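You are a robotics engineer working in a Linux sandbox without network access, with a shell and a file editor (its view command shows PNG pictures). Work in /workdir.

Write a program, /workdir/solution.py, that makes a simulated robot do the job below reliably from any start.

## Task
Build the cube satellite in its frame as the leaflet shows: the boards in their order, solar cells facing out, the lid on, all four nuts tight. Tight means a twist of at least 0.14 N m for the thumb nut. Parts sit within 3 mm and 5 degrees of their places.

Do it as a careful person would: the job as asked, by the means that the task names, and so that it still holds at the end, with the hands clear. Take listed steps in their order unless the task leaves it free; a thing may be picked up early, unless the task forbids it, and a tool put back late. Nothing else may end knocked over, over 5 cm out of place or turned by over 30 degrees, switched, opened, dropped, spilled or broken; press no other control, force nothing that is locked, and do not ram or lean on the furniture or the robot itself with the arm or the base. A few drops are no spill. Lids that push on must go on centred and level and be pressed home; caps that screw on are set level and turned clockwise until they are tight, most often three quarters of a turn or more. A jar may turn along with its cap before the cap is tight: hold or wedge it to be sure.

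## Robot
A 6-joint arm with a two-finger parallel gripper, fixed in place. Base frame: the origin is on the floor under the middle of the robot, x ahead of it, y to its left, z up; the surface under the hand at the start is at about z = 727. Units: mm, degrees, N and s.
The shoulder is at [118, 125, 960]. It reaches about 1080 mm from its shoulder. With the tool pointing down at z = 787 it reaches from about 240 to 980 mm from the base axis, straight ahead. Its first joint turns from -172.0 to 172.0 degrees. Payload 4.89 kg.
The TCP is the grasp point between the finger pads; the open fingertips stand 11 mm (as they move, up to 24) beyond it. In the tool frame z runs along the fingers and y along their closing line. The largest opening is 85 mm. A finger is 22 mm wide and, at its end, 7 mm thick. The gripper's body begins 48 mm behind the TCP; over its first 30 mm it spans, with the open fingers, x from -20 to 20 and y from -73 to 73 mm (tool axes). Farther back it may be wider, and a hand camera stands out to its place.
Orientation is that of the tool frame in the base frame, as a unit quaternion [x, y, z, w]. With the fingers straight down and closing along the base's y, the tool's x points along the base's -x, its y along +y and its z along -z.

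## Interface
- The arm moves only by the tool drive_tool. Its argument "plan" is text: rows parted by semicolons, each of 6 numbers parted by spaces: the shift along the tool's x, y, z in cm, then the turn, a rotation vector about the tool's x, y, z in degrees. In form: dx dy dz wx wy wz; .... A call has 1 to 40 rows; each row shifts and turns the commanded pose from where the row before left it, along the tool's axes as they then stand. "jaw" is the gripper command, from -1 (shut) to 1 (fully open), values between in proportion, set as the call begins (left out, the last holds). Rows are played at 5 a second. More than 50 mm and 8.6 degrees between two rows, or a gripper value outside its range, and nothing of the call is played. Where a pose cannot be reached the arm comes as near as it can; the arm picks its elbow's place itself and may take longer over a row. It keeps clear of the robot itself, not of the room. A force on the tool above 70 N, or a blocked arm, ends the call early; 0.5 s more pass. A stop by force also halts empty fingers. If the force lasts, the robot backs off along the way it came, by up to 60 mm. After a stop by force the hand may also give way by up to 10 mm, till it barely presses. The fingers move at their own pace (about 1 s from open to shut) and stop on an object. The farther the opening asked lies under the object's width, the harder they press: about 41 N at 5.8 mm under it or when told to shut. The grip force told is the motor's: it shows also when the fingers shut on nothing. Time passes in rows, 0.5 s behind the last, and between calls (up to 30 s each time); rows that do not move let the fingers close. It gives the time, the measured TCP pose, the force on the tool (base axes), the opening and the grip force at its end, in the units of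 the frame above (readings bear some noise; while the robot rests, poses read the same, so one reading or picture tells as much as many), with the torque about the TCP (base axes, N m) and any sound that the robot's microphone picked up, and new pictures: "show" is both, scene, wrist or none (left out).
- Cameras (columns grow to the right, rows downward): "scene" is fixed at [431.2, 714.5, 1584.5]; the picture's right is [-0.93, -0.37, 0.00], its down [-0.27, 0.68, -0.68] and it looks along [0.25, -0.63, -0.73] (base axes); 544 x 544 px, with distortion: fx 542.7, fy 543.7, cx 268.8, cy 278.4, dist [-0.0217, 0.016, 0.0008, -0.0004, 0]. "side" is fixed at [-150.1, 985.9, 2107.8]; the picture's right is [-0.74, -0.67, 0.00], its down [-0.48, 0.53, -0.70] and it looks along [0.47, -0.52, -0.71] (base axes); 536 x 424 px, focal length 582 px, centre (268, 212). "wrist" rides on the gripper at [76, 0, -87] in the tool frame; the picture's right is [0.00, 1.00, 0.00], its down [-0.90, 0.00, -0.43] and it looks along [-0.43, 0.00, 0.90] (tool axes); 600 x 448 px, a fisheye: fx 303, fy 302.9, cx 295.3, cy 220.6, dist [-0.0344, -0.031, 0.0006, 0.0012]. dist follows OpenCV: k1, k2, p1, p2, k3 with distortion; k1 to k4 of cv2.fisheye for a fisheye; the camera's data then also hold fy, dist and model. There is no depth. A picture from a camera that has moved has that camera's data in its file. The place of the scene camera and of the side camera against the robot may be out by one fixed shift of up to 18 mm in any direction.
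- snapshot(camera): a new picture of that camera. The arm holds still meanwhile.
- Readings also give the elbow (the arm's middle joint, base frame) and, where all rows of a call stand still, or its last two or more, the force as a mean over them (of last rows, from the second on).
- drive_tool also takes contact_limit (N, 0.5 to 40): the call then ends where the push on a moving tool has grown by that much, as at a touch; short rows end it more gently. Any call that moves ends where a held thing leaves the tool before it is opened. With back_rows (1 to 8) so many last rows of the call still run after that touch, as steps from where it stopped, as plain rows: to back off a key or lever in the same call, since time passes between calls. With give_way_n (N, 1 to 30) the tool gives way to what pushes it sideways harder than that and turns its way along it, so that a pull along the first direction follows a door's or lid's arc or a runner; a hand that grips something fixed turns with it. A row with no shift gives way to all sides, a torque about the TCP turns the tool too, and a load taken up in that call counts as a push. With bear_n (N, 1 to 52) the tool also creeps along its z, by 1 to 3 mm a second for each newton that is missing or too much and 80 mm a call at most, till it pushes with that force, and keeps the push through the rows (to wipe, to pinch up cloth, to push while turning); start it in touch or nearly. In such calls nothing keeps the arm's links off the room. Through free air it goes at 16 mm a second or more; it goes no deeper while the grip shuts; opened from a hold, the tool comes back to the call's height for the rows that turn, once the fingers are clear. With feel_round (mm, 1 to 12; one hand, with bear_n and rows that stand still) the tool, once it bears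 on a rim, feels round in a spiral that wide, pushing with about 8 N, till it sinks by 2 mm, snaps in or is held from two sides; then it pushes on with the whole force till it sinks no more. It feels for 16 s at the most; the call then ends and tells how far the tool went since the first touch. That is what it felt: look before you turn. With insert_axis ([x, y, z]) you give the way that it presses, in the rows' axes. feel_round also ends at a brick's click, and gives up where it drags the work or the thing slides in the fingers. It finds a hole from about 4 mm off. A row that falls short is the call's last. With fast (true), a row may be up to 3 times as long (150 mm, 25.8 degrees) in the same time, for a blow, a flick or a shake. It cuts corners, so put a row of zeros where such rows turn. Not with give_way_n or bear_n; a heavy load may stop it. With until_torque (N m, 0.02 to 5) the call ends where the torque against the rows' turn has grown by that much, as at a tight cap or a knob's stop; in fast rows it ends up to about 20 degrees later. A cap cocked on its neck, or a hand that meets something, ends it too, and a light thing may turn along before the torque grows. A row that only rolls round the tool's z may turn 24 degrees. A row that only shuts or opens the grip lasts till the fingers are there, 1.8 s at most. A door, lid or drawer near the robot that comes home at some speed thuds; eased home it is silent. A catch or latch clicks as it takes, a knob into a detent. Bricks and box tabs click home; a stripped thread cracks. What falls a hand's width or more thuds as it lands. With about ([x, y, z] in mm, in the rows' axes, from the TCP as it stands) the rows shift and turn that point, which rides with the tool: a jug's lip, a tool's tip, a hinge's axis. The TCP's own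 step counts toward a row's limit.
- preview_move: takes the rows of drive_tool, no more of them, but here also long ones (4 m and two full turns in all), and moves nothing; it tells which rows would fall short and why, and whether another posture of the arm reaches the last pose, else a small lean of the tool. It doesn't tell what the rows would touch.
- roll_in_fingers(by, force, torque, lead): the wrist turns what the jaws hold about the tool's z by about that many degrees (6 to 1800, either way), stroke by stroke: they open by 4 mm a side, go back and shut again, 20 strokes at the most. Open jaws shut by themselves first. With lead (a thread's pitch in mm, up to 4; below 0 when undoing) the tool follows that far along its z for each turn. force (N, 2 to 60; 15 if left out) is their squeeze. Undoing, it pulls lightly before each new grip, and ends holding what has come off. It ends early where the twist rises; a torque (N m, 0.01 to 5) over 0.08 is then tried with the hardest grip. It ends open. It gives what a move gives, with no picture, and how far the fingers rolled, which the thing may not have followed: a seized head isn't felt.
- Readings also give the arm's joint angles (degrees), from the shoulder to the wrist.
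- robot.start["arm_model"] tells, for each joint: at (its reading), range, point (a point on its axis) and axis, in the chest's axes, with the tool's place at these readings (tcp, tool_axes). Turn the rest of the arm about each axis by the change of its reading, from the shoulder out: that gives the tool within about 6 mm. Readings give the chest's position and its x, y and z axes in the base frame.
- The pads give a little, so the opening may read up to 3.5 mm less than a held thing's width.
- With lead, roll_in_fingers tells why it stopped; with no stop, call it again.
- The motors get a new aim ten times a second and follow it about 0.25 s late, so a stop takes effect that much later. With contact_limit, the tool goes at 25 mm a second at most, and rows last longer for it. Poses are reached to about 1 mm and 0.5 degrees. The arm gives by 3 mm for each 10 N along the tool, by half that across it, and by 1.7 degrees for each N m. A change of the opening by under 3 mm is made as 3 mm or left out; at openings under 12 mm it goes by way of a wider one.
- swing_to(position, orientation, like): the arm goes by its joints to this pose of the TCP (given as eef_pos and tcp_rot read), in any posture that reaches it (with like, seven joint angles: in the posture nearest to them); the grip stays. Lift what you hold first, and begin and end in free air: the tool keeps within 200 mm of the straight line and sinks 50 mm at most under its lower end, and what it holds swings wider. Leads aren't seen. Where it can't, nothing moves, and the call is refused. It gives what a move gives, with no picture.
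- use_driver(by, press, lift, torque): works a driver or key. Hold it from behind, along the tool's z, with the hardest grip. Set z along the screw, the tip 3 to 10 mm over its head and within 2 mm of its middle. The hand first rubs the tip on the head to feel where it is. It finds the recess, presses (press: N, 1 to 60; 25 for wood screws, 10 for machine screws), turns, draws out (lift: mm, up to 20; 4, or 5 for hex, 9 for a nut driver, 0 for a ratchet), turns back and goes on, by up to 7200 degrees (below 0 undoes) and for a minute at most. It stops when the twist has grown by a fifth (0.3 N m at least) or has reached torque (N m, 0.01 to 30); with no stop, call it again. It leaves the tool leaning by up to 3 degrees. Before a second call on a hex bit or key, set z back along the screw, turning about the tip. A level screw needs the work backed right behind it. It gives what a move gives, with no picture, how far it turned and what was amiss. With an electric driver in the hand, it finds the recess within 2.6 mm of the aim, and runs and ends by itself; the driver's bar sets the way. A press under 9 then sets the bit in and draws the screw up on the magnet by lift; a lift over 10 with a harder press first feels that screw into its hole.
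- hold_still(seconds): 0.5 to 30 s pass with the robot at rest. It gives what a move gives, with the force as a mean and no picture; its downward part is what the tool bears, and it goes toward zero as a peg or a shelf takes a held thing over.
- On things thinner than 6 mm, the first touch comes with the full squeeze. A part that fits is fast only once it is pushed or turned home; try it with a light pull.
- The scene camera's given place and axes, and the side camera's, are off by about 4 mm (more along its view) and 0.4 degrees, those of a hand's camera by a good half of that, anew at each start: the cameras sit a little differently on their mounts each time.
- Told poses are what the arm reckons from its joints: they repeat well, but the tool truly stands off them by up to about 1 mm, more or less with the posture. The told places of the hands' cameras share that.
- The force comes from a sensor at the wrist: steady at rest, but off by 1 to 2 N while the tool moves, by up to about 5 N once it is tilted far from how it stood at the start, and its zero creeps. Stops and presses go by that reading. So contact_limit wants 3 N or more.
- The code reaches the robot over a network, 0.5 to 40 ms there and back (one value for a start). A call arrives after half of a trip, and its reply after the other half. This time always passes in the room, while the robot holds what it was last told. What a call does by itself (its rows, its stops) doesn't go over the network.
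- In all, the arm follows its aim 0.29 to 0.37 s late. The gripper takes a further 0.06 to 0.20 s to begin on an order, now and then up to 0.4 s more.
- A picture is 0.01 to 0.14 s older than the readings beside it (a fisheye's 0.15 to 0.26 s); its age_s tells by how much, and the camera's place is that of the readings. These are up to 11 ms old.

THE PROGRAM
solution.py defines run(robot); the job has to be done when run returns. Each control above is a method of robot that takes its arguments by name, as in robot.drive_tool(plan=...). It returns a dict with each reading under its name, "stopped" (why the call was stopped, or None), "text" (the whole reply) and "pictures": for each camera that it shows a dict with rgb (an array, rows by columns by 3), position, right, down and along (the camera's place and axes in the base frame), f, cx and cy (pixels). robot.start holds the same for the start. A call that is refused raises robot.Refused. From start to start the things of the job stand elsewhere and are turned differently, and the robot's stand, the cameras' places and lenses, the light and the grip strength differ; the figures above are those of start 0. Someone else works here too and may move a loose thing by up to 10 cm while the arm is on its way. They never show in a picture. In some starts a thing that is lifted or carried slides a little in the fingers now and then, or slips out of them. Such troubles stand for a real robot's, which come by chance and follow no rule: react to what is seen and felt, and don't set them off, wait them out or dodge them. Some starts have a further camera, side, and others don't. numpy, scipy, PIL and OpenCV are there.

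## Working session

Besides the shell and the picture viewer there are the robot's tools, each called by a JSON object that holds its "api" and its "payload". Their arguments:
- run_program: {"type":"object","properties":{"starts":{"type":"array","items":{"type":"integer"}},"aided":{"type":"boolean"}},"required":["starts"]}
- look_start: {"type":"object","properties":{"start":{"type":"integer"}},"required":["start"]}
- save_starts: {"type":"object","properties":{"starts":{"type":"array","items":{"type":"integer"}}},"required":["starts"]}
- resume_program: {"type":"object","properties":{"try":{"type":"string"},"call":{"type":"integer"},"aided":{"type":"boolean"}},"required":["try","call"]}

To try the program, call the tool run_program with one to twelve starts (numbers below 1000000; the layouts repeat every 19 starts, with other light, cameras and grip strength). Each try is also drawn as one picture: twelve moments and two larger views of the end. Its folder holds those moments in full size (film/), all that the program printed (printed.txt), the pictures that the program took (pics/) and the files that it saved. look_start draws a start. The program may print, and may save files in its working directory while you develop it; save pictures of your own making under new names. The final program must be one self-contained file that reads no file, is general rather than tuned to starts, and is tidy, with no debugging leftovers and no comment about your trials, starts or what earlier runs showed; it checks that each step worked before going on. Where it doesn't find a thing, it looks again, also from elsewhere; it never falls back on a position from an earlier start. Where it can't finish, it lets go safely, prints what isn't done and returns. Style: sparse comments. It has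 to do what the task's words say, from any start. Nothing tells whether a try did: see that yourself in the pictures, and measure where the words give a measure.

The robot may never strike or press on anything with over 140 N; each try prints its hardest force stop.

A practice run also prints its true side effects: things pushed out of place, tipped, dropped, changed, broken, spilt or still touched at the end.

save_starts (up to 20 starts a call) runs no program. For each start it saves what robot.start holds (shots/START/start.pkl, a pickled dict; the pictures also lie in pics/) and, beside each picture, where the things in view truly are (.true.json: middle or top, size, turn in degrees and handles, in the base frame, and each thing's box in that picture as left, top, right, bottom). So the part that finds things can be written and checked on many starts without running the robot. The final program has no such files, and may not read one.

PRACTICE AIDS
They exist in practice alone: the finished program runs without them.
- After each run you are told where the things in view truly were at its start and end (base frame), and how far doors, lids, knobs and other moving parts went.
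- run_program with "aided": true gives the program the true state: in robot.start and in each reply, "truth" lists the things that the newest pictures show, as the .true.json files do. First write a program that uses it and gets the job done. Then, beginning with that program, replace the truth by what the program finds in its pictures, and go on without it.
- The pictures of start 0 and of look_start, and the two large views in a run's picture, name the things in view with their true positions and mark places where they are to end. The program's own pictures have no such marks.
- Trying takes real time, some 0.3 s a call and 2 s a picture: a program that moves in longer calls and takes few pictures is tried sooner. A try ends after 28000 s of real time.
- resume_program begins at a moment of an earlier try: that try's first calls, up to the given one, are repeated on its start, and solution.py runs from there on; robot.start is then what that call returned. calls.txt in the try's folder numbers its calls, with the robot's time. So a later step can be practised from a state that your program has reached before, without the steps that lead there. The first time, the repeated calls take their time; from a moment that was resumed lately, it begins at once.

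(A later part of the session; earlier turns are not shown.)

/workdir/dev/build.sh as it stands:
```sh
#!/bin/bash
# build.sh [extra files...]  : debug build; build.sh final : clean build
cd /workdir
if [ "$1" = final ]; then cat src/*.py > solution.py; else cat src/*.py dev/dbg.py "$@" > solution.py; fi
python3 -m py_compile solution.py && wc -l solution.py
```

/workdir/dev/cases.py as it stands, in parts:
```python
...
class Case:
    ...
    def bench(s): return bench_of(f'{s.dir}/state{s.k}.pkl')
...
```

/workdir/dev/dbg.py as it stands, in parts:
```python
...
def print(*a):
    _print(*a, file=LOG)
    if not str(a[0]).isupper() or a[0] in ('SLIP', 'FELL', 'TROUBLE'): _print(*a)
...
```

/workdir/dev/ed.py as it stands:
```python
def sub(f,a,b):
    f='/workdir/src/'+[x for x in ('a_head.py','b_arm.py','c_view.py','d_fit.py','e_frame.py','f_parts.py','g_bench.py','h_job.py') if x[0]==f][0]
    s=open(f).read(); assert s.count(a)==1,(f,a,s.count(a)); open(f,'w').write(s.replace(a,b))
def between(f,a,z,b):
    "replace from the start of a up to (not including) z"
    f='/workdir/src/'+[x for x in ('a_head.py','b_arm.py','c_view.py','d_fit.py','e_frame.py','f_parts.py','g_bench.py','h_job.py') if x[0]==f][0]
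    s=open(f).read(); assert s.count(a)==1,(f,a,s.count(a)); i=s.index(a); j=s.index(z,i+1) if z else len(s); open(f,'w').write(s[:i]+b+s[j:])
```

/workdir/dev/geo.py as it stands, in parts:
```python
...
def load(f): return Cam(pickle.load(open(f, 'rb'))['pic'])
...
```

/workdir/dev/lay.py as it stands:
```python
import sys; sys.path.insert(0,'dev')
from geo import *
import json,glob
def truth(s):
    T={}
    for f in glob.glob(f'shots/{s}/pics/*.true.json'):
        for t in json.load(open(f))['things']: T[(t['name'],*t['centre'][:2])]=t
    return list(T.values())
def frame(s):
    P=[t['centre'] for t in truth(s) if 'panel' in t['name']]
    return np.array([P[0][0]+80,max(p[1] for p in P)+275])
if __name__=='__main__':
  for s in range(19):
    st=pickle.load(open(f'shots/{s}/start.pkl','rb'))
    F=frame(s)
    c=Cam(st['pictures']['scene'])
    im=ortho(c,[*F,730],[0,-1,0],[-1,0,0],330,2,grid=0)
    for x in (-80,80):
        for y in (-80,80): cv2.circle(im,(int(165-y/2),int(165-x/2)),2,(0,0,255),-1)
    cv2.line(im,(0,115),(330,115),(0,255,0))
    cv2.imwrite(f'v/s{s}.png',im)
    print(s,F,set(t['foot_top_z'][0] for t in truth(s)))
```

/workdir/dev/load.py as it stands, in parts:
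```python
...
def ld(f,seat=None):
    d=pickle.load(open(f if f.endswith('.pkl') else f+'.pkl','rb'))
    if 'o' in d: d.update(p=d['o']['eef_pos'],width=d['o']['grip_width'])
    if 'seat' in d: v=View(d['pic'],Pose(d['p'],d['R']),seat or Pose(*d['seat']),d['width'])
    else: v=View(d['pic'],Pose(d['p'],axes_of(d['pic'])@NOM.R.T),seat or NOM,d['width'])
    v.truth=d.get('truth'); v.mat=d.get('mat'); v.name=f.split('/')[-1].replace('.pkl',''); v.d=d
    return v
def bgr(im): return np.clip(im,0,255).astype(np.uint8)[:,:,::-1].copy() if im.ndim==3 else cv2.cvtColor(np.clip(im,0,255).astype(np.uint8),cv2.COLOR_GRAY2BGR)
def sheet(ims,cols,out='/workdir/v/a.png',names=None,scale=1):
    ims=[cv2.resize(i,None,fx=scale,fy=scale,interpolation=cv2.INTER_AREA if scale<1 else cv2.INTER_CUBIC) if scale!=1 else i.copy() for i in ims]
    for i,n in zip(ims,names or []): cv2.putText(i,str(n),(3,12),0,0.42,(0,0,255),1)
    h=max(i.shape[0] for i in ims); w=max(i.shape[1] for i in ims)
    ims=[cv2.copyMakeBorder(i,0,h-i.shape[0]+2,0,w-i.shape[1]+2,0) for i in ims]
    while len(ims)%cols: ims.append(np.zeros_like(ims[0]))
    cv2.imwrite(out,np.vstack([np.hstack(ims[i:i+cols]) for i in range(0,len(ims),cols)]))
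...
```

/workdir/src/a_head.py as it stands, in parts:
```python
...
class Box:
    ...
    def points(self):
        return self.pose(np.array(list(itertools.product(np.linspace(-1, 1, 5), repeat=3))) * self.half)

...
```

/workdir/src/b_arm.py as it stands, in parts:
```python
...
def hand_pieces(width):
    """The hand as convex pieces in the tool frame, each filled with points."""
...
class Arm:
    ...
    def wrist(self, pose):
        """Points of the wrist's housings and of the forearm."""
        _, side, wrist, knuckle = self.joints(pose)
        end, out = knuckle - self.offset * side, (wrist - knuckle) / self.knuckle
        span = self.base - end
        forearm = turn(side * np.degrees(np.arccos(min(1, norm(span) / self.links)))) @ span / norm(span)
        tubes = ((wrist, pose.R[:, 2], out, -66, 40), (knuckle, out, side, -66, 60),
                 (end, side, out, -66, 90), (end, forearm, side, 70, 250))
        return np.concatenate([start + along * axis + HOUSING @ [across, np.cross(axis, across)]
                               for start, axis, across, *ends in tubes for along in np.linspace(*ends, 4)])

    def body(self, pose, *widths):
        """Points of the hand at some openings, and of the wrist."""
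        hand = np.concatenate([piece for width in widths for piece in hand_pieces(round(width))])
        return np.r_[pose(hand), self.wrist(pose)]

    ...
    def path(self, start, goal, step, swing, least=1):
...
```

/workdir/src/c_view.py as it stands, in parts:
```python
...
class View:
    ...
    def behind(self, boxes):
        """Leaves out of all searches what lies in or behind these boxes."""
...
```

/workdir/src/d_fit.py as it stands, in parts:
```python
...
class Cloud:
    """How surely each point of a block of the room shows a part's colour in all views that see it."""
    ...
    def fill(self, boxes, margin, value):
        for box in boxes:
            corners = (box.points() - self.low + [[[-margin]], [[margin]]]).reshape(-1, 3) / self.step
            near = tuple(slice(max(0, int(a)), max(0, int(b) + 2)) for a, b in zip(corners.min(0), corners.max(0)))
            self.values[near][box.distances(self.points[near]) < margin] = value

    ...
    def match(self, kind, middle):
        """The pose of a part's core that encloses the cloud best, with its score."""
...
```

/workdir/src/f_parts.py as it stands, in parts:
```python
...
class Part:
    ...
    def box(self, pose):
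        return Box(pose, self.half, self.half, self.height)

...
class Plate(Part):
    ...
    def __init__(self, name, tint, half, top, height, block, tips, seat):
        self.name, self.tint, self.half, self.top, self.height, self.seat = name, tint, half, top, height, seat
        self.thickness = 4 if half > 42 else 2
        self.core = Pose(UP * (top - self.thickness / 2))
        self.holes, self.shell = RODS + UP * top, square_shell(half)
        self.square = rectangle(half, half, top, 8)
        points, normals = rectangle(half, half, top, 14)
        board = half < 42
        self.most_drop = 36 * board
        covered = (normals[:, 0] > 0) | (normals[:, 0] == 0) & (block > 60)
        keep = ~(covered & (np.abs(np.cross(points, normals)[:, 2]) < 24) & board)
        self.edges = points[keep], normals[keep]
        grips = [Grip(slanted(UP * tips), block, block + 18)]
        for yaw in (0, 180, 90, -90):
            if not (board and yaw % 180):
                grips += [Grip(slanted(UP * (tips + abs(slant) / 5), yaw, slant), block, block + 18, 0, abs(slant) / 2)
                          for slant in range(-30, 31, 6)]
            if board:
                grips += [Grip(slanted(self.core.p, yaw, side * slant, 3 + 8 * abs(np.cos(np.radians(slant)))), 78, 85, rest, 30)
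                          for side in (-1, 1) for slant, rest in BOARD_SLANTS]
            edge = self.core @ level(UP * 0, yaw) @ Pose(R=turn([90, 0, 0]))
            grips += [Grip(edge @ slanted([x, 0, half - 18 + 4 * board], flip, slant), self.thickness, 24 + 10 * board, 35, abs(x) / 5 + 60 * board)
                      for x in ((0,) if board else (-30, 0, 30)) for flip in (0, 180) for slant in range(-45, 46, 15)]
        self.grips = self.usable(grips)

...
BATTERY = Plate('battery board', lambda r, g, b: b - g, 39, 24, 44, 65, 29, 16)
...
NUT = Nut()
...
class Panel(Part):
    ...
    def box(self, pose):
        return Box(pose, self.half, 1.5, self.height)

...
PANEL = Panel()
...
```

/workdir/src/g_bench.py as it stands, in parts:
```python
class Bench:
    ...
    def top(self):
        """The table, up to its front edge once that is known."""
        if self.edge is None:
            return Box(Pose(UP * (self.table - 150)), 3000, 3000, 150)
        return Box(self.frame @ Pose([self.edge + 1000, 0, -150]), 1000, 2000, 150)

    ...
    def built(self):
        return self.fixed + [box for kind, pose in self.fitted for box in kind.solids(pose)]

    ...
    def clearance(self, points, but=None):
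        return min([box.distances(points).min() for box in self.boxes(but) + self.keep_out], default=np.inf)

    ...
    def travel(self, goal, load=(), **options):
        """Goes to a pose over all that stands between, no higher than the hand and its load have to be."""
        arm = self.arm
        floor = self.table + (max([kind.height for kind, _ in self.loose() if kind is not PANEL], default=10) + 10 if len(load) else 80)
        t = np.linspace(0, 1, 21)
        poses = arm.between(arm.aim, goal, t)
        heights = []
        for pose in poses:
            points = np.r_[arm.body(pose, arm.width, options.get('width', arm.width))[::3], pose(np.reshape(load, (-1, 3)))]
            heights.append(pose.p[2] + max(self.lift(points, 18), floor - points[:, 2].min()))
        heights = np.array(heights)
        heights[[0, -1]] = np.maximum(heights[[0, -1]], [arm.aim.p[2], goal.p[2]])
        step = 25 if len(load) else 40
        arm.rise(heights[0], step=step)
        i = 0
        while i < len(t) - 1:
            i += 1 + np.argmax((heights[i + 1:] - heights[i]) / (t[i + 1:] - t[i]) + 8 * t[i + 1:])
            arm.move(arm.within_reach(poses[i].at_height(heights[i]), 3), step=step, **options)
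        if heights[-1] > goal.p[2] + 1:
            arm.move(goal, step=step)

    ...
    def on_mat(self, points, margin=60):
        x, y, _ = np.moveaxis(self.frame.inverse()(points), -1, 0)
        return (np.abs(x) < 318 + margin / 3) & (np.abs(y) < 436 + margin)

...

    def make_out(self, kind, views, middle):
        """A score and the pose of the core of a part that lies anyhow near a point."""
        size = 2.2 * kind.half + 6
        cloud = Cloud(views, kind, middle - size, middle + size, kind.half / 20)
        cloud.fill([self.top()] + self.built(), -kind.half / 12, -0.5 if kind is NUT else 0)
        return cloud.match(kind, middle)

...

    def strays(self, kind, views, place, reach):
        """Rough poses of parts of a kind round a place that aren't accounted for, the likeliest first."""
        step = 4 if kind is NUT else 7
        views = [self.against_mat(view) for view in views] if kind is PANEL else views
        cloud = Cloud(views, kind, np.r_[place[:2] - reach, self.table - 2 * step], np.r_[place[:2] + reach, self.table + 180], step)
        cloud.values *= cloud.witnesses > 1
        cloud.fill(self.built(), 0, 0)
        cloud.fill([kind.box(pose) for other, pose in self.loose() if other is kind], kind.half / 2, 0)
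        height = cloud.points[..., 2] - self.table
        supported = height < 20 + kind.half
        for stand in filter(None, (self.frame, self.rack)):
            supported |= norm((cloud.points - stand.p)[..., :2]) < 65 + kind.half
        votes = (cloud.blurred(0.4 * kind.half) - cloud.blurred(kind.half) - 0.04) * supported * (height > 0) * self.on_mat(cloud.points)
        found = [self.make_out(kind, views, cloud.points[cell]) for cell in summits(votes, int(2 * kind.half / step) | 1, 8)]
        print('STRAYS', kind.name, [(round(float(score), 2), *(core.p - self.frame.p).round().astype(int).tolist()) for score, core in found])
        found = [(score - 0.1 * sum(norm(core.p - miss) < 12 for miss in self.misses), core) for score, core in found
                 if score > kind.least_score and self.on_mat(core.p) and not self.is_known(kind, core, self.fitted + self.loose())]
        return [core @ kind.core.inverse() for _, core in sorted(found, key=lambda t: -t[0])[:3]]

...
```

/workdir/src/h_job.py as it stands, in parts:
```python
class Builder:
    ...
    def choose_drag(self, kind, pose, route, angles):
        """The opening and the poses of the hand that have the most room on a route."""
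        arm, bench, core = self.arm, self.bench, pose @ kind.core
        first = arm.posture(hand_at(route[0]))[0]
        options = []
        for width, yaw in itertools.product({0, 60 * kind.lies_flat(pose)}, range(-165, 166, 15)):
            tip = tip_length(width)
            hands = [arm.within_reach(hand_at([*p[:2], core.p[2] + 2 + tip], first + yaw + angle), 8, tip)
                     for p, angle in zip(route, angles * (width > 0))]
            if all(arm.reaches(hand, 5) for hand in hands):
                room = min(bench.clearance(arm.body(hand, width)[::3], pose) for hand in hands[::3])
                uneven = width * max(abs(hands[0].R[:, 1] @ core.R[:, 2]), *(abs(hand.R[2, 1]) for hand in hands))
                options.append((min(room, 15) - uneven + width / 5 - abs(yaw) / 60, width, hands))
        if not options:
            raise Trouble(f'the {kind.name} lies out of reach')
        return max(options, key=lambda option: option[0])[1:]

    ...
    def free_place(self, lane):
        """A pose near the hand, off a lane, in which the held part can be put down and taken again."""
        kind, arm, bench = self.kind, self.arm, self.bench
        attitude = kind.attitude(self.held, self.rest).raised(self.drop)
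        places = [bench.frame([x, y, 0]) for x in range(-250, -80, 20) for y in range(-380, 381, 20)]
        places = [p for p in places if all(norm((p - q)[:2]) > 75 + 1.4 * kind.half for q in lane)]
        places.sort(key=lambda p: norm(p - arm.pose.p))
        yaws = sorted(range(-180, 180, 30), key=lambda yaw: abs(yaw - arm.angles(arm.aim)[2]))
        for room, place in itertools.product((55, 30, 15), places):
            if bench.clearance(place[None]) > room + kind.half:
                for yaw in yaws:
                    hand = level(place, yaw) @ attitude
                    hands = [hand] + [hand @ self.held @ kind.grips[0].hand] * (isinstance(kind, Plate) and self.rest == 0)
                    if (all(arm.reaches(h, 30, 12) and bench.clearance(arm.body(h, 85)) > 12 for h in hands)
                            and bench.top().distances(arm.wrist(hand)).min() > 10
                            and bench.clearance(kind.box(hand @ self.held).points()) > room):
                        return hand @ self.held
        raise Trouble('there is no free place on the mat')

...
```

{"api": "run_program", "payload": {"starts": [8,11,13,17,4,10], "aided": true}}

```text
start 8: the program ran to its end; ended at 386 s after 199 calls; force stops 0; side effects: none; picture: runs/035_start8/film.png
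truly, at the start (base frame, mm): battery board middle [676.0, 550.0, 749.0], turned 114.0 degrees; computer board middle [603.0, 387.0, 747.0], turned -95.0 degrees; radio board middle [673.0, 271.0, 746.0], turned -89.0 degrees; solar panel middle [685.0, -155.0, 776.0], turned 180.0 degrees; solar panel middle [685.0, -201.0, 776.0], turned 180.0 degrees; solar panel middle [685.0, -249.0, 776.0], turned 180.0 degrees; solar panel middle [685.0, -295.0, 776.0], turned 180.0 degrees; antenna lid middle [543.0, -45.0, 735.0], turned 83.0 degrees; thumb nut middle [584.0, 160.0, 738.0], turned -39.0 degrees; thumb nut middle [851.0, 311.0, 738.0], turned 91.0 degrees; thumb nut middle [635.0, -34.0, 738.0], turned -152.0 degrees; thumb nut middle [626.0, 169.0, 738.0], turned 154.0 degrees
truly, at the end (base frame, mm): battery board middle [765.0, 120.0, 765.0], turned -89.0 degrees; computer board middle [766.0, 119.0, 787.0], turned -90.0 degrees; radio board middle [766.0, 119.0, 810.0], turned -90.0 degrees; solar panel middle [685.0, -155.0, 776.0], turned 180.0 degrees; solar panel middle [685.0, -201.0, 776.0], turned 180.0 degrees; solar panel middle [685.0, -249.0, 776.0], turned 180.0 degrees; solar panel middle [685.0, -295.0, 776.0], turned 180.0 degrees; antenna lid middle [543.0, -45.0, 735.0], turned 83.0 degrees; thumb nut middle [584.0, 160.0, 738.0], turned -39.0 degrees; thumb nut middle [851.0, 311.0, 738.0], turned 91.0 degrees; thumb nut middle [635.0, -34.0, 738.0], turned -152.0 degrees; thumb nut middle [626.0, 169.0, 738.0], turned 154.0 degrees; leaflet middle [949.0, 42.0, 860.0], turned -88.0 degrees
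FELL battery board [([-126.0, 360.0, 23.0], 0)]
Trouble: dropped on purpose.
FELL computer board [([-99.0, 144.0, 45.0], 0)]
Trouble: dropped on purpose.
FELL radio board [([1.0, -1.0, 84.0], 0)]
Trouble: dropped on purpose.
All done.

start 11: the program ran to its end; ended at 495 s after 252 calls; force stops 0; side effects: none; picture: runs/035_start11/film.png
truly, at the start (base frame, mm): battery board middle [814.0, 173.0, 749.0], turned -38.0 degrees; computer board middle [865.0, 329.0, 747.0], turned 62.0 degrees; radio board middle [655.0, 85.0, 746.0], turned 108.0 degrees; solar panel middle [785.0, -305.0, 776.0], turned -180.0 degrees; solar panel middle [785.0, -351.0, 776.0], turned -180.0 degrees; solar panel middle [785.0, -399.0, 776.0], turned 180.0 degrees; solar panel middle [785.0, -445.0, 776.0], turned -180.0 degrees; antenna lid middle [806.0, -199.0, 735.0], turned 94.0 degrees; thumb nut middle [742.0, 290.0, 738.0], turned 40.0 degrees; thumb nut middle [694.0, -174.0, 738.0], turned 173.0 degrees; thumb nut middle [572.0, 199.0, 738.0], turned -65.0 degrees; thumb nut middle [691.0, -123.0, 738.0], turned 173.0 degrees
truly, at the end (base frame, mm): battery board middle [865.0, -30.0, 765.0], turned -90.0 degrees; computer board middle [866.0, -31.0, 787.0], turned -90.0 degrees; radio board middle [865.0, -30.0, 810.0], turned -90.0 degrees; solar panel middle [785.0, -305.0, 776.0], turned -180.0 degrees; solar panel middle [785.0, -351.0, 776.0], turned -180.0 degrees; solar panel middle [785.0, -399.0, 776.0], turned 180.0 degrees; solar panel middle [785.0, -445.0, 776.0], turned -180.0 degrees; antenna lid middle [806.0, -199.0, 735.0], turned 94.0 degrees; thumb nut middle [742.0, 290.0, 738.0], turned 40.0 degrees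; thumb nut middle [694.0, -174.0, 738.0], turned 173.0 degrees; thumb nut middle [572.0, 199.0, 738.0], turned -65.0 degrees; thumb nut middle [691.0, -123.0, 738.0], turned 173.0 degrees; leaflet middle [1072.0, 106.0, 860.0], turned -92.0 degrees
FELL battery board [([-71.0, 167.0, 23.0], 0)]
Trouble: dropped on purpose.
Trouble: a part slipped out of the fingers.
FELL computer board [([29.0, 336.0, 21.0], 0)]
Trouble: dropped on purpose.
Trouble: a part slipped out of the fingers.
FELL radio board [([-185.0, 109.0, 20.0], 0)]
Trouble: dropped on purpose.
All done.

start 13: the program ran to its end; ended at 415 s after 211 calls; force stops 0; side effects: none; picture: runs/035_start13/film.png
truly, at the start (base frame, mm): battery board middle [664.0, 95.0, 749.0], turned -92.0 degrees; computer board middle [663.0, 377.0, 747.0], turned -166.0 degrees; radio board middle [943.0, 336.0, 746.0], turned -65.0 degrees; solar panel middle [735.0, -255.0, 776.0], turned -180.0 degrees; solar panel middle [735.0, -301.0, 776.0], turned -180.0 degrees; solar panel middle [735.0, -349.0, 776.0], turned 180.0 degrees; solar panel middle [735.0, -395.0, 776.0], turned -180.0 degrees; antenna lid middle [609.0, -29.0, 735.0], turned 94.0 degrees; thumb nut middle [545.0, 91.0, 738.0], turned 22.0 degrees; thumb nut middle [746.0, -178.0, 738.0], turned 99.0 degrees; thumb nut middle [728.0, -137.0, 738.0], turned 133.0 degrees; thumb nut middle [720.0, 221.0, 738.0], turned -28.0 degrees
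truly, at the end (base frame, mm): battery board middle [815.0, 19.0, 765.0], turned -90.0 degrees; computer board middle [815.0, 20.0, 787.0], turned -90.0 degrees; radio board middle [815.0, 20.0, 810.0], turned -90.0 degrees; solar panel middle [735.0, -255.0, 776.0], turned -180.0 degrees; solar panel middle [735.0, -301.0, 776.0], turned -180.0 degrees; solar panel middle [735.0, -349.0, 776.0], turned 180.0 degrees; solar panel middle [735.0, -395.0, 776.0], turned -180.0 degrees; antenna lid middle [609.0, -29.0, 735.0], turned 94.0 degrees; thumb nut middle [545.0, 91.0, 738.0], turned 22.0 degrees; thumb nut middle [746.0, -178.0, 738.0], turned 99.0 degrees; thumb nut middle [728.0, -137.0, 738.0], turned 133.0 degrees; thumb nut middle [720.0, 221.0, 738.0], turned -28.0 degrees; leaflet middle [1019.0, -76.0, 860.0], turned -91.0 degrees
FELL battery board [([-0.0, -1.0, 39.0], 0)]
Trouble: dropped on purpose.
FELL computer board [([-170.0, 370.0, 21.0], 0)]
Trouble: dropped on purpose.
Trouble: the computer board isn't gripped right.
FELL radio board [([2.0, 323.0, 20.0], 0)]
Trouble: dropped on purpose.
All done.

start 17: the program ran to its end; ended at 460 s after 249 calls; force stops 0; side effects: none; picture: runs/035_start17/film.png
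truly, at the start (base frame, mm): battery board middle [904.0, 166.0, 749.0], turned -85.0 degrees; computer board middle [960.0, 314.0, 747.0], turned 139.0 degrees; radio board middle [706.0, 116.0, 746.0], turned 102.0 degrees; solar panel middle [835.0, -305.0, 776.0], turned 180.0 degrees; solar panel middle [835.0, -351.0, 776.0], turned 180.0 degrees; solar panel middle [835.0, -399.0, 776.0], turned 180.0 degrees; solar panel middle [835.0, -445.0, 776.0], turned 180.0 degrees; antenna lid middle [747.0, -173.0, 735.0], turned -94.0 degrees; thumb nut middle [745.0, 288.0, 738.0], turned 21.0 degrees; thumb nut middle [738.0, -275.0, 738.0], turned -51.0 degrees; thumb nut middle [756.0, -410.0, 738.0], turned 109.0 degrees; thumb nut middle [782.0, 44.0, 738.0], turned 120.0 degrees
truly, at the end (base frame, mm): battery board middle [915.0, -31.0, 765.0], turned -91.0 degrees; computer board middle [916.0, -31.0, 787.0], turned -90.0 degrees; radio board middle [915.0, -30.0, 810.0], turned -90.0 degrees; solar panel middle [835.0, -305.0, 776.0], turned 180.0 degrees; solar panel middle [835.0, -351.0, 776.0], turned 180.0 degrees; solar panel middle [835.0, -399.0, 776.0], turned 180.0 degrees; solar panel middle [835.0, -445.0, 776.0], turned 180.0 degrees; antenna lid middle [747.0, -173.0, 735.0], turned -94.0 degrees; thumb nut middle [745.0, 288.0, 738.0], turned 21.0 degrees; thumb nut middle [738.0, -275.0, 738.0], turned -51.0 degrees; thumb nut middle [756.0, -410.0, 738.0], turned 109.0 degrees; thumb nut middle [782.0, 44.0, 738.0], turned 120.0 degrees; leaflet middle [1116.0, 3.0, 860.0], turned -81.0 degrees
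FELL battery board [([-10.0, 219.0, 22.0], 180)]
Trouble: dropped on purpose.
FELL computer board [([43.0, 344.0, 20.0], 0)]
Trouble: dropped on purpose.
FELL radio board [([-189.0, 149.0, 19.0], 0)]
Trouble: dropped on purpose.
All done.

start 4: the program ran to its end; ended at 521 s after 286 calls; force stops 0; side effects: none; picture: runs/035_start4/film.png
truly, at the start (base frame, mm): battery board middle [838.0, 143.0, 749.0], turned -177.0 degrees; computer board middle [924.0, 312.0, 747.0], turned -19.0 degrees; radio board middle [759.0, 251.0, 746.0], turned -69.0 degrees; solar panel middle [735.0, -255.0, 776.0], turned 180.0 degrees; solar panel middle [735.0, -301.0, 776.0], turned 180.0 degrees; solar panel middle [735.0, -349.0, 776.0], turned 180.0 degrees; solar panel middle [735.0, -395.0, 776.0], turned 180.0 degrees; antenna lid middle [618.0, -99.0, 735.0], turned -150.0 degrees; thumb nut middle [687.0, 365.0, 738.0], turned -95.0 degrees; thumb nut middle [567.0, 59.0, 738.0], turned 138.0 degrees; thumb nut middle [590.0, 269.0, 738.0], turned 69.0 degrees; thumb nut middle [663.0, 93.0, 738.0], turned -6.0 degrees
truly, at the end (base frame, mm): battery board middle [815.0, 20.0, 765.0], turned -90.0 degrees; computer board middle [816.0, 19.0, 787.0], turned -90.0 degrees; radio board middle [814.0, 19.0, 810.0], turned -90.0 degrees; solar panel middle [737.0, -258.0, 776.0], turned 180.0 degrees; solar panel middle [735.0, -301.0, 776.0], turned 180.0 degrees; solar panel middle [735.0, -349.0, 776.0], turned 180.0 degrees; solar panel middle [735.0, -395.0, 776.0], turned 180.0 degrees; antenna lid middle [618.0, -99.0, 735.0], turned -150.0 degrees; thumb nut middle [687.0, 365.0, 738.0], turned -95.0 degrees; thumb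 nut middle [567.0, 59.0, 738.0], turned 138.0 degrees; thumb nut middle [590.0, 270.0, 738.0], turned 68.0 degrees; thumb nut middle [663.0, 93.0, 738.0], turned -6.0 degrees; leaflet middle [1018.0, 14.0, 860.0], turned -90.0 degrees
FELL battery board [([-243.0, 203.0, 23.0], 180)]
Trouble: dropped on purpose.
FELL computer board [([107.0, 282.0, 21.0], 0)]
Trouble: dropped on purpose.
FELL radio board [([-37.0, 225.0, 20.0], 0)]
Trouble: dropped on purpose.
All done.

start 10: the program ran to its end; ended at 470 s after 246 calls; force stops 0; side effects: none; picture: runs/035_start10/film.png
truly, at the start (base frame, mm): battery board middle [712.0, 202.0, 749.0], turned -97.0 degrees; computer board middle [671.0, 382.0, 747.0], turned -138.0 degrees; radio board middle [849.0, 199.0, 746.0], turned -161.0 degrees; solar panel middle [785.0, -255.0, 776.0], turned 180.0 degrees; solar panel middle [785.0, -301.0, 776.0], turned 180.0 degrees; solar panel middle [785.0, -349.0, 776.0], turned 180.0 degrees; solar panel middle [785.0, -395.0, 776.0], turned 180.0 degrees; antenna lid middle [651.0, -243.0, 735.0], turned -169.0 degrees; thumb nut middle [896.0, 388.0, 738.0], turned 126.0 degrees; thumb nut middle [744.0, 120.0, 738.0], turned 159.0 degrees; thumb nut middle [726.0, 18.0, 738.0], turned 131.0 degrees; thumb nut middle [871.0, -189.0, 738.0], turned 21.0 degrees
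truly, at the end (base frame, mm): battery board middle [865.0, 20.0, 765.0], turned -90.0 degrees; computer board middle [866.0, 20.0, 787.0], turned -90.0 degrees; radio board middle [865.0, 19.0, 810.0], turned -90.0 degrees; solar panel middle [784.0, -255.0, 776.0], turned -180.0 degrees; solar panel middle [785.0, -301.0, 776.0], turned 180.0 degrees; solar panel middle [785.0, -349.0, 776.0], turned 180.0 degrees; solar panel middle [785.0, -395.0, 776.0], turned 180.0 degrees; antenna lid middle [651.0, -243.0, 735.0], turned -169.0 degrees; thumb nut middle [896.0, 388.0, 738.0], turned 126.0 degrees; thumb nut middle [744.0, 120.0, 738.0], turned 159.0 degrees; thumb nut middle [726.0, 18.0, 738.0], turned 131.0 degrees; thumb nut middle [871.0, -189.0, 738.0], turned 21.0 degrees; leaflet middle [1046.0, 114.0, 860.0], turned -82.0 degrees
FELL battery board [([-0.0, 11.0, 55.0], 111)]
Trouble: dropped on purpose.
Trouble: the fingers don't get to the battery board.
FELL computer board [([-167.0, 360.0, 21.0], 0)]
Trouble: dropped on purpose.
FELL radio board [([-0.0, -1.0, 84.0], 0)]
Trouble: dropped on purpose.
All done.
```

```bash
cd /workdir && python3 dev/ev.py 035_start4 'FELL' 0 0 26 v | cut -c1-130; python3 dev/ev.py 035_start10 'FELL' 0 0 32 | cut -c1-130
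```

```text
FELL battery board [([-243.0, 203.0, 23.0], 180)]
Trouble: dropped on purpose.
94 recover>let_go>grip [820.3 50. 913.7] a [0.2 -0. -21.9] F [0.1 0.3 0.2] w 24.0 g 0.0 
95 recover>let_go [820.5 50.2 959.5] a [0.2 -0. -21.9] F [0.5 0.5 -0.4] w 24.0 g 0.0 
96 recover>search>rise [820.9 49.9 966.5] a [0.2 -0. -21.9] F [-0.2 0.1 -0.3] w 24.0 g 0.1 
STRAYS battery board [(0.63, -241, 203, 19), (0.23, 137, -33, 80), (0.47, -81, -257, 63)] 023_search_round
EXAMINE battery board 0.65 [-243.  204.   22.] 1 027_examine_round
FOUND battery board [-242.6  204.    20.5] 180 -21
GRIP 38 [-0.  8. 20.] 110
141 pick>travel [555. 177.2 829.2] a [64.8 -25.4 -111.5] F [4.7 -1.1 -0.2] w 85.1 g 0.2 
142 pick>travel [554.6 177. 765.2] a [65. -25.4 -111.5] F [4.7 -1.4 1.] w 85.1 g 0.0 
143 pick>settle [554.7 177.2 765.4] a [65. -25.4 -111.5] F [4.7 -1.3 0.9] w 85.1 g 0.2 
146 pick>lower [570.3 217.4 749.7] a [64.9 -25.3 -111.5] F [4.6 -1.4 0.6] w 85.1 g 0.1 
148 pick>grip [570.3 217.1 749.8] a [64.9 -25.5 -111.7] F [4.6 -1.6 0.7] w 78.1 g 44.1 
149 put_down>carry>travel>rise [570.2 217.2 800.5] a [64.9 -25.3 -111.5] F [4.5 -1.2 -0.9] w 78.1 g 44.7 
150 put_down>carry>travel [570.6 226.6 807.] a [64.7 -22. -99.8] F [4.2 -1.1 -1.2] w 78.1 g 44.7 
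152 put_down>carry>travel [570.7 235.1 812.6] a [64.5 -19. -88.2] F [4.7 -0.4 -1.4] w 78.1 g 44.1 
152 put_down>carry>travel [570.7 243.3 818.3] a [64.4 -15.8 -76.6] F [4.5 -0.7 -1.4] w 78.1 g 44.0 
154 put_down>carry>travel [570.5 252.9 823.6] a [64.3 -13.3 -65.1] F [4.9 -0.1 -1.5] w 78.1 g 44.3 
155 put_down>carry>travel [570.1 261.8 827.3] a [64.2 -10.3 -53.7] F [5.1 -0.1 -1.6] w 78.1 g 44.4 
156 put_down>carry>travel [570.7 270.7 830.4] a [64. -7.3 -42.1] F [5.2 -0.3 -2.2] w 78.1 g 44.1 
157 put_down>carry>travel [570.4 279.4 832.8] a [63.9 -4. -30.5] F [4.4 0. -2.2] w 78.1 g 44.6 
158 put_down>carry>travel [571. 288. 833.9] a [63.7 -0.9 -19.] F [5. 0.8 -2.8] w 78.1 g 44.5 
160 put_down>carry>travel [570.6 341.7 838.1] a [63. 17.8 50.5] F [4.8 1.6 -3.7] w 78.1 g 44.0 
161 put_down>carry>travel [571.2 350.2 838.7] a [62.9 20.6 62.1] F [4.6 2.2 -3.6] w 78.1 g 44.8 
163 put_down>carry>travel [571.3 394.6 834.] a [62.5 35.9 119.7] F [4.6 3.8 -4.9] w 78.1 g 44.5 
164 put_down>carry>travel [571.4 395. 820.2] a [62.4 36. 119.7] F [4.8 3.3 -4.4] w 78.1 g 44.4 
FELL battery board [([-0.0, 11.0, 55.0], 111)]
Trouble: dropped on purpose.
97 recover>let_go>grip [865.3 20.8 915.6] a [-0.1 -0. 0.] F [0. 0.2 0.2] w 23.9 g 0.1 
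98 recover>let_go [864.9 20.7 960.6] a [-0.1 -0. 0.] F [0.1 0.7 -0.9] w 23.9 g 0.1 
STRAYS battery board [(0.48, 3, 11, 52), (0.57, -77, -264, 51), (0.22, 110, 59, 37)] 023_search_round
EXAMINE battery board 0.36 [ -83. -271.   51.] 90 027_examine_round
FOUND battery board [ -83.8 -274.5   50.4] 89 3
GRIP 0 [-0.  5. 27.] 146
157 pick>lower [782.5 -271.4 800.6] a [33.7 1.3 -87.1] F [0.4 -2.7 0.3] w 85.1 g 0.8 @ 8: touch
Trouble: the fingers don't get to the battery board.
158 recover>let_go>grip [782.3 -271.1 801.] a [33.6 2. -87.] F [0.7 -2.9 0.6] w 85.1 g 0.7 
159 recover>let_go [783.7 -295.8 838.2] a [33.5 2.1 -86.7] F [0. -0.2 0.6] w 84.7 g 0.0 
STRAYS battery board [(0.4, 13, 14, 56), (0.34, -79, -411, 51)] 031_search_round
EXAMINE battery board 0.53 [ 8. 14. 51.] 69 035_examine_round
FOUND battery board [ 8.5 14.6 54.4] 108 104
GRIP 35 [42. 17. 23.] 132
212 pick>lower [868.3 76.5 796.] a [-48.1 2.6 -67.8] F [-0.1 3.5 -1.4] w 33.8 g 0.2 
213 pick>grip [867.9 77.2 796.6] a [-48.1 2.6 -67.8] F [-0.5 3.4 -0.8] w 24.3 g 25.8 
223 put_down>lower [673.9 253.7 802.9] a [-27.8 -47.9 -120.] F [-0.7 0.2 -0.5] w 24.3 g 25.9 @ 9: touch
225 put_down>release>grip [674.1 253.4 803.4] a [-27.6 -47.6 -120.2] F [-0.5 0.2 0.3] w 40.3 g 0.0 
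226 put_down [642. 271.5 829.3] a [-27.6 -47.6 -120.2] F [-0.6 0.1 0.4] w 40.3 g 0.1 
EXAMINE battery board 0.89 [-179.  193.   22.] 2 039_examine_round
FOUND battery board [-178.5  193.    23.2] 0 102
GRIP None [ 0.  0. 47.] 180
255 pick>lower [687.2 213.5 771.9] a [-0. 0.2 101.9] F [-0.1 0. -0.4] w 85.1 g 0.0 
257 pick>grip [687.2 213.4 772.] a [-0. 0.2 101.9] F [-0.2 0. -0.1] w 65.0 g 25.6 
   HELD battery board true-believed (tool axes) [ 0.9 -0.9 -1.6] yaw -90.0 0.2 tilt 0
267 enter>lower [864.9 20.5 888.2] a [-0.2 -0.2 0.2] F [0.4 0.4 -2.1] w 65.0 g 25.7 
ENTER battery board [ -0.1  -0.1 100.4] 0.2 -6.6
268 enter>engaged [865.4 21.2 887.9] a [-0.5 -0.1 -0.] F [0.1 -3.9 -1.5] w 65.0 g 26.1 
270 enter>engaged [865.4 18.8 888.4] a [0.3 -0.1 -0.] F [0.4 2.7 -1.5] w 65.0 g 25.2 
271 enter>engaged [865.2 20.7 888.] a [0. -0. 0.] F [0.1 0.1 -1.4] w 65.0 g 25.6 
PUSH [-4.2  2.4 -0.2]
```

```bash
cd /workdir && python3 - <<'E'
import glob,pickle,numpy as np
last=None
for f in sorted(glob.glob('runs/035_start4/*.pkl')):
    if 'state' in f: continue
    d=pickle.load(open(f,'rb'))
    for t in d['truth'] or []:
        if 'panel' in t['name'] and t['centre'][1]>-280:
            c=np.round(t['centre'],0).tolist()
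            if c!=last: print(f,round(d['time']),c,t['tilt']); last=c
E
```

```text
runs/035_start4/001_find_frame.pkl 4 [735.0, -255.0, 776.0] 1
runs/035_start4/040_examine_round.pkl 270 [737.0, -258.0, 776.0] 3
```

```bash
cd /workdir && python3 dev/ev.py 035_start4 'FELL' 1 0 12 | cut -c1-130; awk '$1>235 && $1<275' runs/035_start4/log.txt | sed -E 's/ M \[[^]]*\]//; s/fit>take>find>//; s/ +/ /g' | cut -c1-140
```

```text
FELL computer board [([107.0, 282.0, 21.0], 0)]
Trouble: dropped on purpose.
343 recover>let_go>grip [860.2 326.5 831.5] a [5.7 -2.4 68.7] F [1.1 -0. -0.4] w 24.0 g 0.1 
345 recover>let_go [858.1 322.1 875.5] a [5.7 -2.4 68.7] F [0.9 -0.3 -0.2] w 24.0 g 0.0 
STRAYS computer board [(0.6, 105, 282, 24)] 050_search_round
EXAMINE computer board 0.7 [106. 283.  24.] 2 054_examine_round
FOUND computer board [106.7 282.7  23.4] 0 67
GRIP None [ 0.  0. 50.] 180
392 pick>lower [921.9 302.8 775.9] a [-0. 0.3 66.7] F [0.3 0.9 0.] w 56.3 g 0.0 
394 pick>grip [921.9 302.8 776.2] a [-0. 0.3 66.7] F [0.4 0.6 0.4] w 38.1 g 43.3 
   HELD computer board true-believed (tool axes) [-0.1 -0.2 -0. ] yaw -90.0 -0.3 tilt 0
404 enter>lower [815.5 19.4 892.2] a [0.1 0.1 -0.2] F [-0.2 -0.3 -0.6] w 38.1 g 42.8 
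ENTER computer board [-0.2 -0.2 76.4] 0.0 -6.6
235.4 fit>take>pick>settle>drive p [494.3 479.9 779. ] a [ 15.1 -47.5 17.9] F [ 0.9 -4. 3. ] w 85.1 g 0.0 
236.3 fit>take>pick>settle>drive p [495.9 479.3 779.2] a [ 15.1 -47.5 17.9] F [ 0.5 -3.8 3. ] w 85.1 g 0.1 
237.1 fit>take>pick>settle>drive p [494.4 479.8 779.3] a [ 15.1 -47.5 17.9] F [ 1. -4.1 2.6] w 85.1 g 0.0 
240.1 fit>take>pick>lower>drive p [528. 490.3 749.7] a [ 15.1 -47.5 17.9] F [ 0.6 -4.3 2.6] w 85.1 g 0.1 
242.0 fit>take>pick>grip>drive p [527.8 490.3 749.9] a [ 15. -47.6 17.8] F [ 0.6 -4.2 2.6] w 78.1 g 43.4 
244.0 fit>take>put_down>carry>travel>rise>drive p [527.6 490.3 800.7] a [ 15.1 -47.5 17.9] F [ 1.2 -3.8 1.2] w 78.1 g 43.8 
244.9 fit>take>put_down>carry>travel>drive p [530.4 473.1 807.1] a [ 18.4 -42.8 14. ] F [ 1.8 -3.9 0.5] w 78.1 g 43.6 
245.7 fit>take>put_down>carry>travel>drive p [531.8 455. 813.6] a [ 21.7 -38.1 10.1] F [ 2.1 -3.6 0.4] w 78.1 g 43.6 
246.5 fit>take>put_down>carry>travel>drive p [534.2 437.4 820.2] a [ 24.8 -33.7 6. ] F [ 2.4 -2.6 0.2] w 78.1 g 43.4 
247.3 fit>take>put_down>carry>travel>drive p [535.2 419.9 825.4] a [ 28.2 -28.8 2.3] F [ 2.2 -2.4 -0.2] w 78.1 g 43.5 
248.2 fit>take>put_down>carry>travel>drive p [538. 402.4 830.1] a [ 31.1 -24.3 -1.6] F [ 3. -2. 0.] w 78.1 g 43.9 
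249.0 fit>take>put_down>carry>travel>drive p [540.4 384.5 833.4] a [ 34.7 -19.5 -5.5] F [ 3.4 -1.6 -0.7] w 78.1 g 43.4 
249.8 fit>take>put_down>carry>travel>drive p [542.2 367. 836.2] a [ 37.8 -14.8 -9.3] F [ 3.3 -1. -1.3] w 78.1 g 44.0 
250.7 fit>take>put_down>carry>travel>drive p [544.2 348.4 838.4] a [ 40.8 -10.3 -13.2] F [ 4. -0.6 -1.9] w 78.1 g 43.5 
251.5 fit>take>put_down>carry>travel>drive p [546.1 330.8 838.3] a [ 44.3 -5.6 -17.4] F [ 3.9 -0.2 -1.8] w 78.1 g 43.9 
254.7 fit>take>put_down>carry>travel>drive p [568.3 136.8 834.4] a [ 79.8 45.9 -60.1] F [ 4.6 4.8 -5.6] w 78.1 g 43.2 
255.6 fit>take>put_down>carry>travel>drive p [568.6 136.7 821.6] a [ 79.8 45.9 -60.1] F [ 4.3 3.9 -5.4] w 78.1 g 44.4 
258.0 fit>take>put_down>lower>drive p [568.7 137. 785.8] a [ 79.7 45.8 -60.1] F [ 4.2 4.1 -5.1] w 78.1 g 43.6 
259.0 fit>take>put_down>release>grip>drive p [568.8 136.9 785.8] a [ 79.8 45.9 -60.1] F [ 4.4 3.9 -4.5] w 85.1 g 0.0 
260.6 fit>take>put_down>drive p [590.4 98.6 784.5] a [ 79.7 45.8 -60.1] F [ 4.1 4.3 -4.4] w 85.1 g 0.1 
262.5 examine>look_round>look_from>travel>rise>drive p [590.9 97.8 864.5] a [ 79.6 45.6 -60.2] F [ 4.5 3.8 -4. ] w 85.1 g 0.0 
268.5 examine>look_round>look_from>travel>drive p [584.5 123.7 864.8] a [ 10.5 10.7 135.9] F [ 0.8 0.5 -1. ] w 85.1 g 0.1 
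269.5 examine>look_round>look_from>look>look>drive p [584.5 123.6 864.8] a [ 10.5 10.7 135.9] F [ 1.2 0.7 -1.2] w 85.1 g 0.0 
272.7 examine>look_round>look_from>travel>drive p [547.4 122.5 864.3] a [ 10.9 -10.6 45.9] F [ 1.2 -0.6 0.6] w 85.1 g 0.0 
273.8 examine>look_round>look_from>look>look>drive p [547.6 122.3 864.5] a [ 10.9 -10.5 45.6] F [ 1.2 -0.6 0.4] w 85.1 g 0.1 
```

```bash
cd /workdir && python3 dev/ev.py 035_start4 'put_down>lower' 0 0 16 | cut -c1-130;  python3 dev/ev.py 035_start17 'GRIP 38' 0 1 10 | cut -c1-130; cat > /tmp/s.py <<'E'
import sys; sys.path.insert(0,'dev')
from load import *
fs=sorted(glob.glob('runs/035_start4/0[23]*.pkl'))[8:16]
sheet([bgr(ld(f).rgb) for f in fs],4,names=[f.split('/')[-1] for f in fs],scale=0.55)
E
python3 /tmp/s.py
```

```text
167 put_down>lower [571. 395.1 786.9] a [62.3 35.8 119.7] F [4.6 3.7 -4.] w 78.1 g 43.9 @ 9: touch
168 put_down>release>grip [571.6 394.7 786.5] a [62.4 35.8 119.6] F [4.7 3.7 -3.3] w 85.1 g 0.0 
170 put_down [592.8 357.5 801.] a [62.3 35.8 119.7] F [4.4 3.6 -3.6] w 85.1 g 0.0 
EXAMINE battery board 0.31 [-265.  434.   17.] 2 031_examine_round
STRAYS battery board [(0.69, -283, 472, 16)] 035_search_round
EXAMINE battery board 0.66 [-284.  471.   19.] 0 039_examine_round
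FOUND battery board [-283.6  471.5   20.4] 180 -162
GRIP 38 [ 4.  0. 19.] 130
240 pick>lower [528. 490.3 749.7] a [15.1 -47.5 17.9] F [0.6 -4.3 2.6] w 85.1 g 0.1 
242 pick>grip [527.8 490.3 749.9] a [15. -47.6 17.8] F [0.6 -4.2 2.6] w 78.1 g 43.4 
258 put_down>lower [568.7 137. 785.8] a [79.7 45.8 -60.1] F [4.2 4.1 -5.1] w 78.1 g 43.6 
259 put_down>release>grip [568.8 136.9 785.8] a [79.8 45.9 -60.1] F [4.4 3.9 -4.5] w 85.1 g 0.0 
261 put_down [590.4 98.6 784.5] a [79.7 45.8 -60.1] F [4.1 4.3 -4.4] w 85.1 g 0.1 
EXAMINE battery board 0.83 [-249.  120.   23.] 0 043_examine_round
FOUND battery board [-248.3  119.5   23.2] 0 -62
GRIP None [ 0.  0. 47.] 180
292 pick>lower [567.7 139. 773.8] a [0.1 0.1 -62.] F [0.4 0.3 0.] w 85.1 g 0.1 
FOUND battery board [ -9.9 218.2  20.4] 180 146
GRIP 38 [ 4.  0. 19.] 130
149 pick>lower [900.4 190.6 750.6] a [-28.2 -41.5 -33.9] F [0.8 0.6 0.4] w 85.1 g 0.0 
150 pick>grip [900.3 190.5 750.7] a [-28.1 -41.5 -33.9] F [0.6 0.5 0.5] w 78.1 g 22.7 
167 put_down>lower [664.4 255.8 786.3] a [-91.9 -0. 90.1] F [4. 0.5 0.1] w 78.1 g 22.8 
168 put_down>release>grip [664.5 255.8 786.3] a [-91.9 0.2 90.1] F [4.1 0.7 0.7] w 85.1 g 0.0 
170 put_down [664.9 300.5 784.9] a [-91.9 0.1 90.1] F [4.6 0.4 2.1] w 85.1 g 0.0 
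EXAMINE battery board 0.88 [-245.  302.   23.] 2 031_examine_round
FOUND battery board [-244.9  302.    23.2] 0 92
GRIP None [ 0.  0. 47.] 180
201 pick>lower [669.7 271.2 772.9] a [-0.2 -0. 91.8] F [0.2 -0.2 1.2] w 85.1 g 0.1 
203 pick>grip [669.7 271.2 772.9] a [-0.2 -0. 91.8] F [0.2 -0.3 1.4] w 65.1 g 23.2 
```

View /workdir/v/a.png

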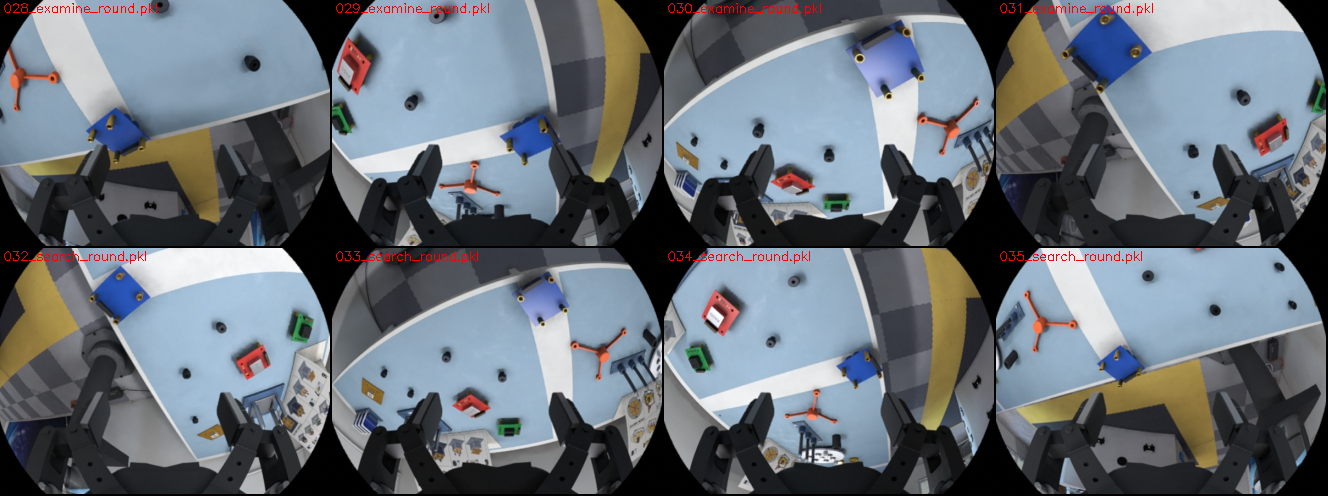

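```bash
cd /workdir && cat > /tmp/e.py <<'E'
import sys; sys.path.insert(0,'dev')
from ed import *
sub('f',"78, 85, rest, 30)\n","78, 85, rest, 30 + (yaw % 180) * rest / 70)\n")
sub('h','''                            and bench.clearance(kind.box(hand @ self.held).points()) > room):''',
'''                            and bench.clearance(kind.box(hand @ self.held).points()) > room
                            and bench.on_mat(place + 130 * hand.R[:, 2], -50)):''')
sub('b','np.linspace(*ends, 4)','np.linspace(*ends, 6)')
sub('b','''    def body(self, pose, *widths):
        """Points of the hand at some openings, and of the wrist."""
        hand = np.concatenate([piece for width in widths for piece in hand_pieces(round(width))])
''','''    def body(self, pose, *widths, every=1):
        """Points of the hand at some openings, and of the wrist."""
        hand = np.concatenate([piece[::every] for width in widths for piece in hand_pieces(round(width))])
''')
sub('g',"options.get('width', arm.width))[::3]","options.get('width', arm.width), every=3)")
sub('h',"arm.body(hand, width)[::3]","arm.body(hand, width, every=3)")
between('g','    def make_out(self, kind, views, middle):','    def strays','''    def racked(self):
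        return [PANEL.box(pose) for pose in self.leads[PANEL] if pose not in self.fallen]

    def make_out(self, kind, views, middle):
        """A score and the pose of the core of a part that lies anyhow near a point."""
        size = 2.2 * kind.half + 6
        cloud = Cloud(views, kind, middle - size, middle + size, kind.half / 20)
        cloud.fill([self.top()] + self.built(), -kind.half / 12, -0.5 if kind is NUT else 0)
        cloud.fill(self.racked() if kind is BATTERY else [], 24, 0)
        return cloud.match(kind, middle)

    def shade(self, views):
        return [view.behind(self.built() + self.racked()) for view in views]

''')
E
python3 /tmp/e.py; cat > dev/mode.py <<'E'
SEED, ROWS = 2, (2, 13)
MODE = lambda rng: [7, 8, 9, 10, 11]
E
dev/build.sh dev/drops.py dev/mode.py
```

```text
1887 solution.py
```

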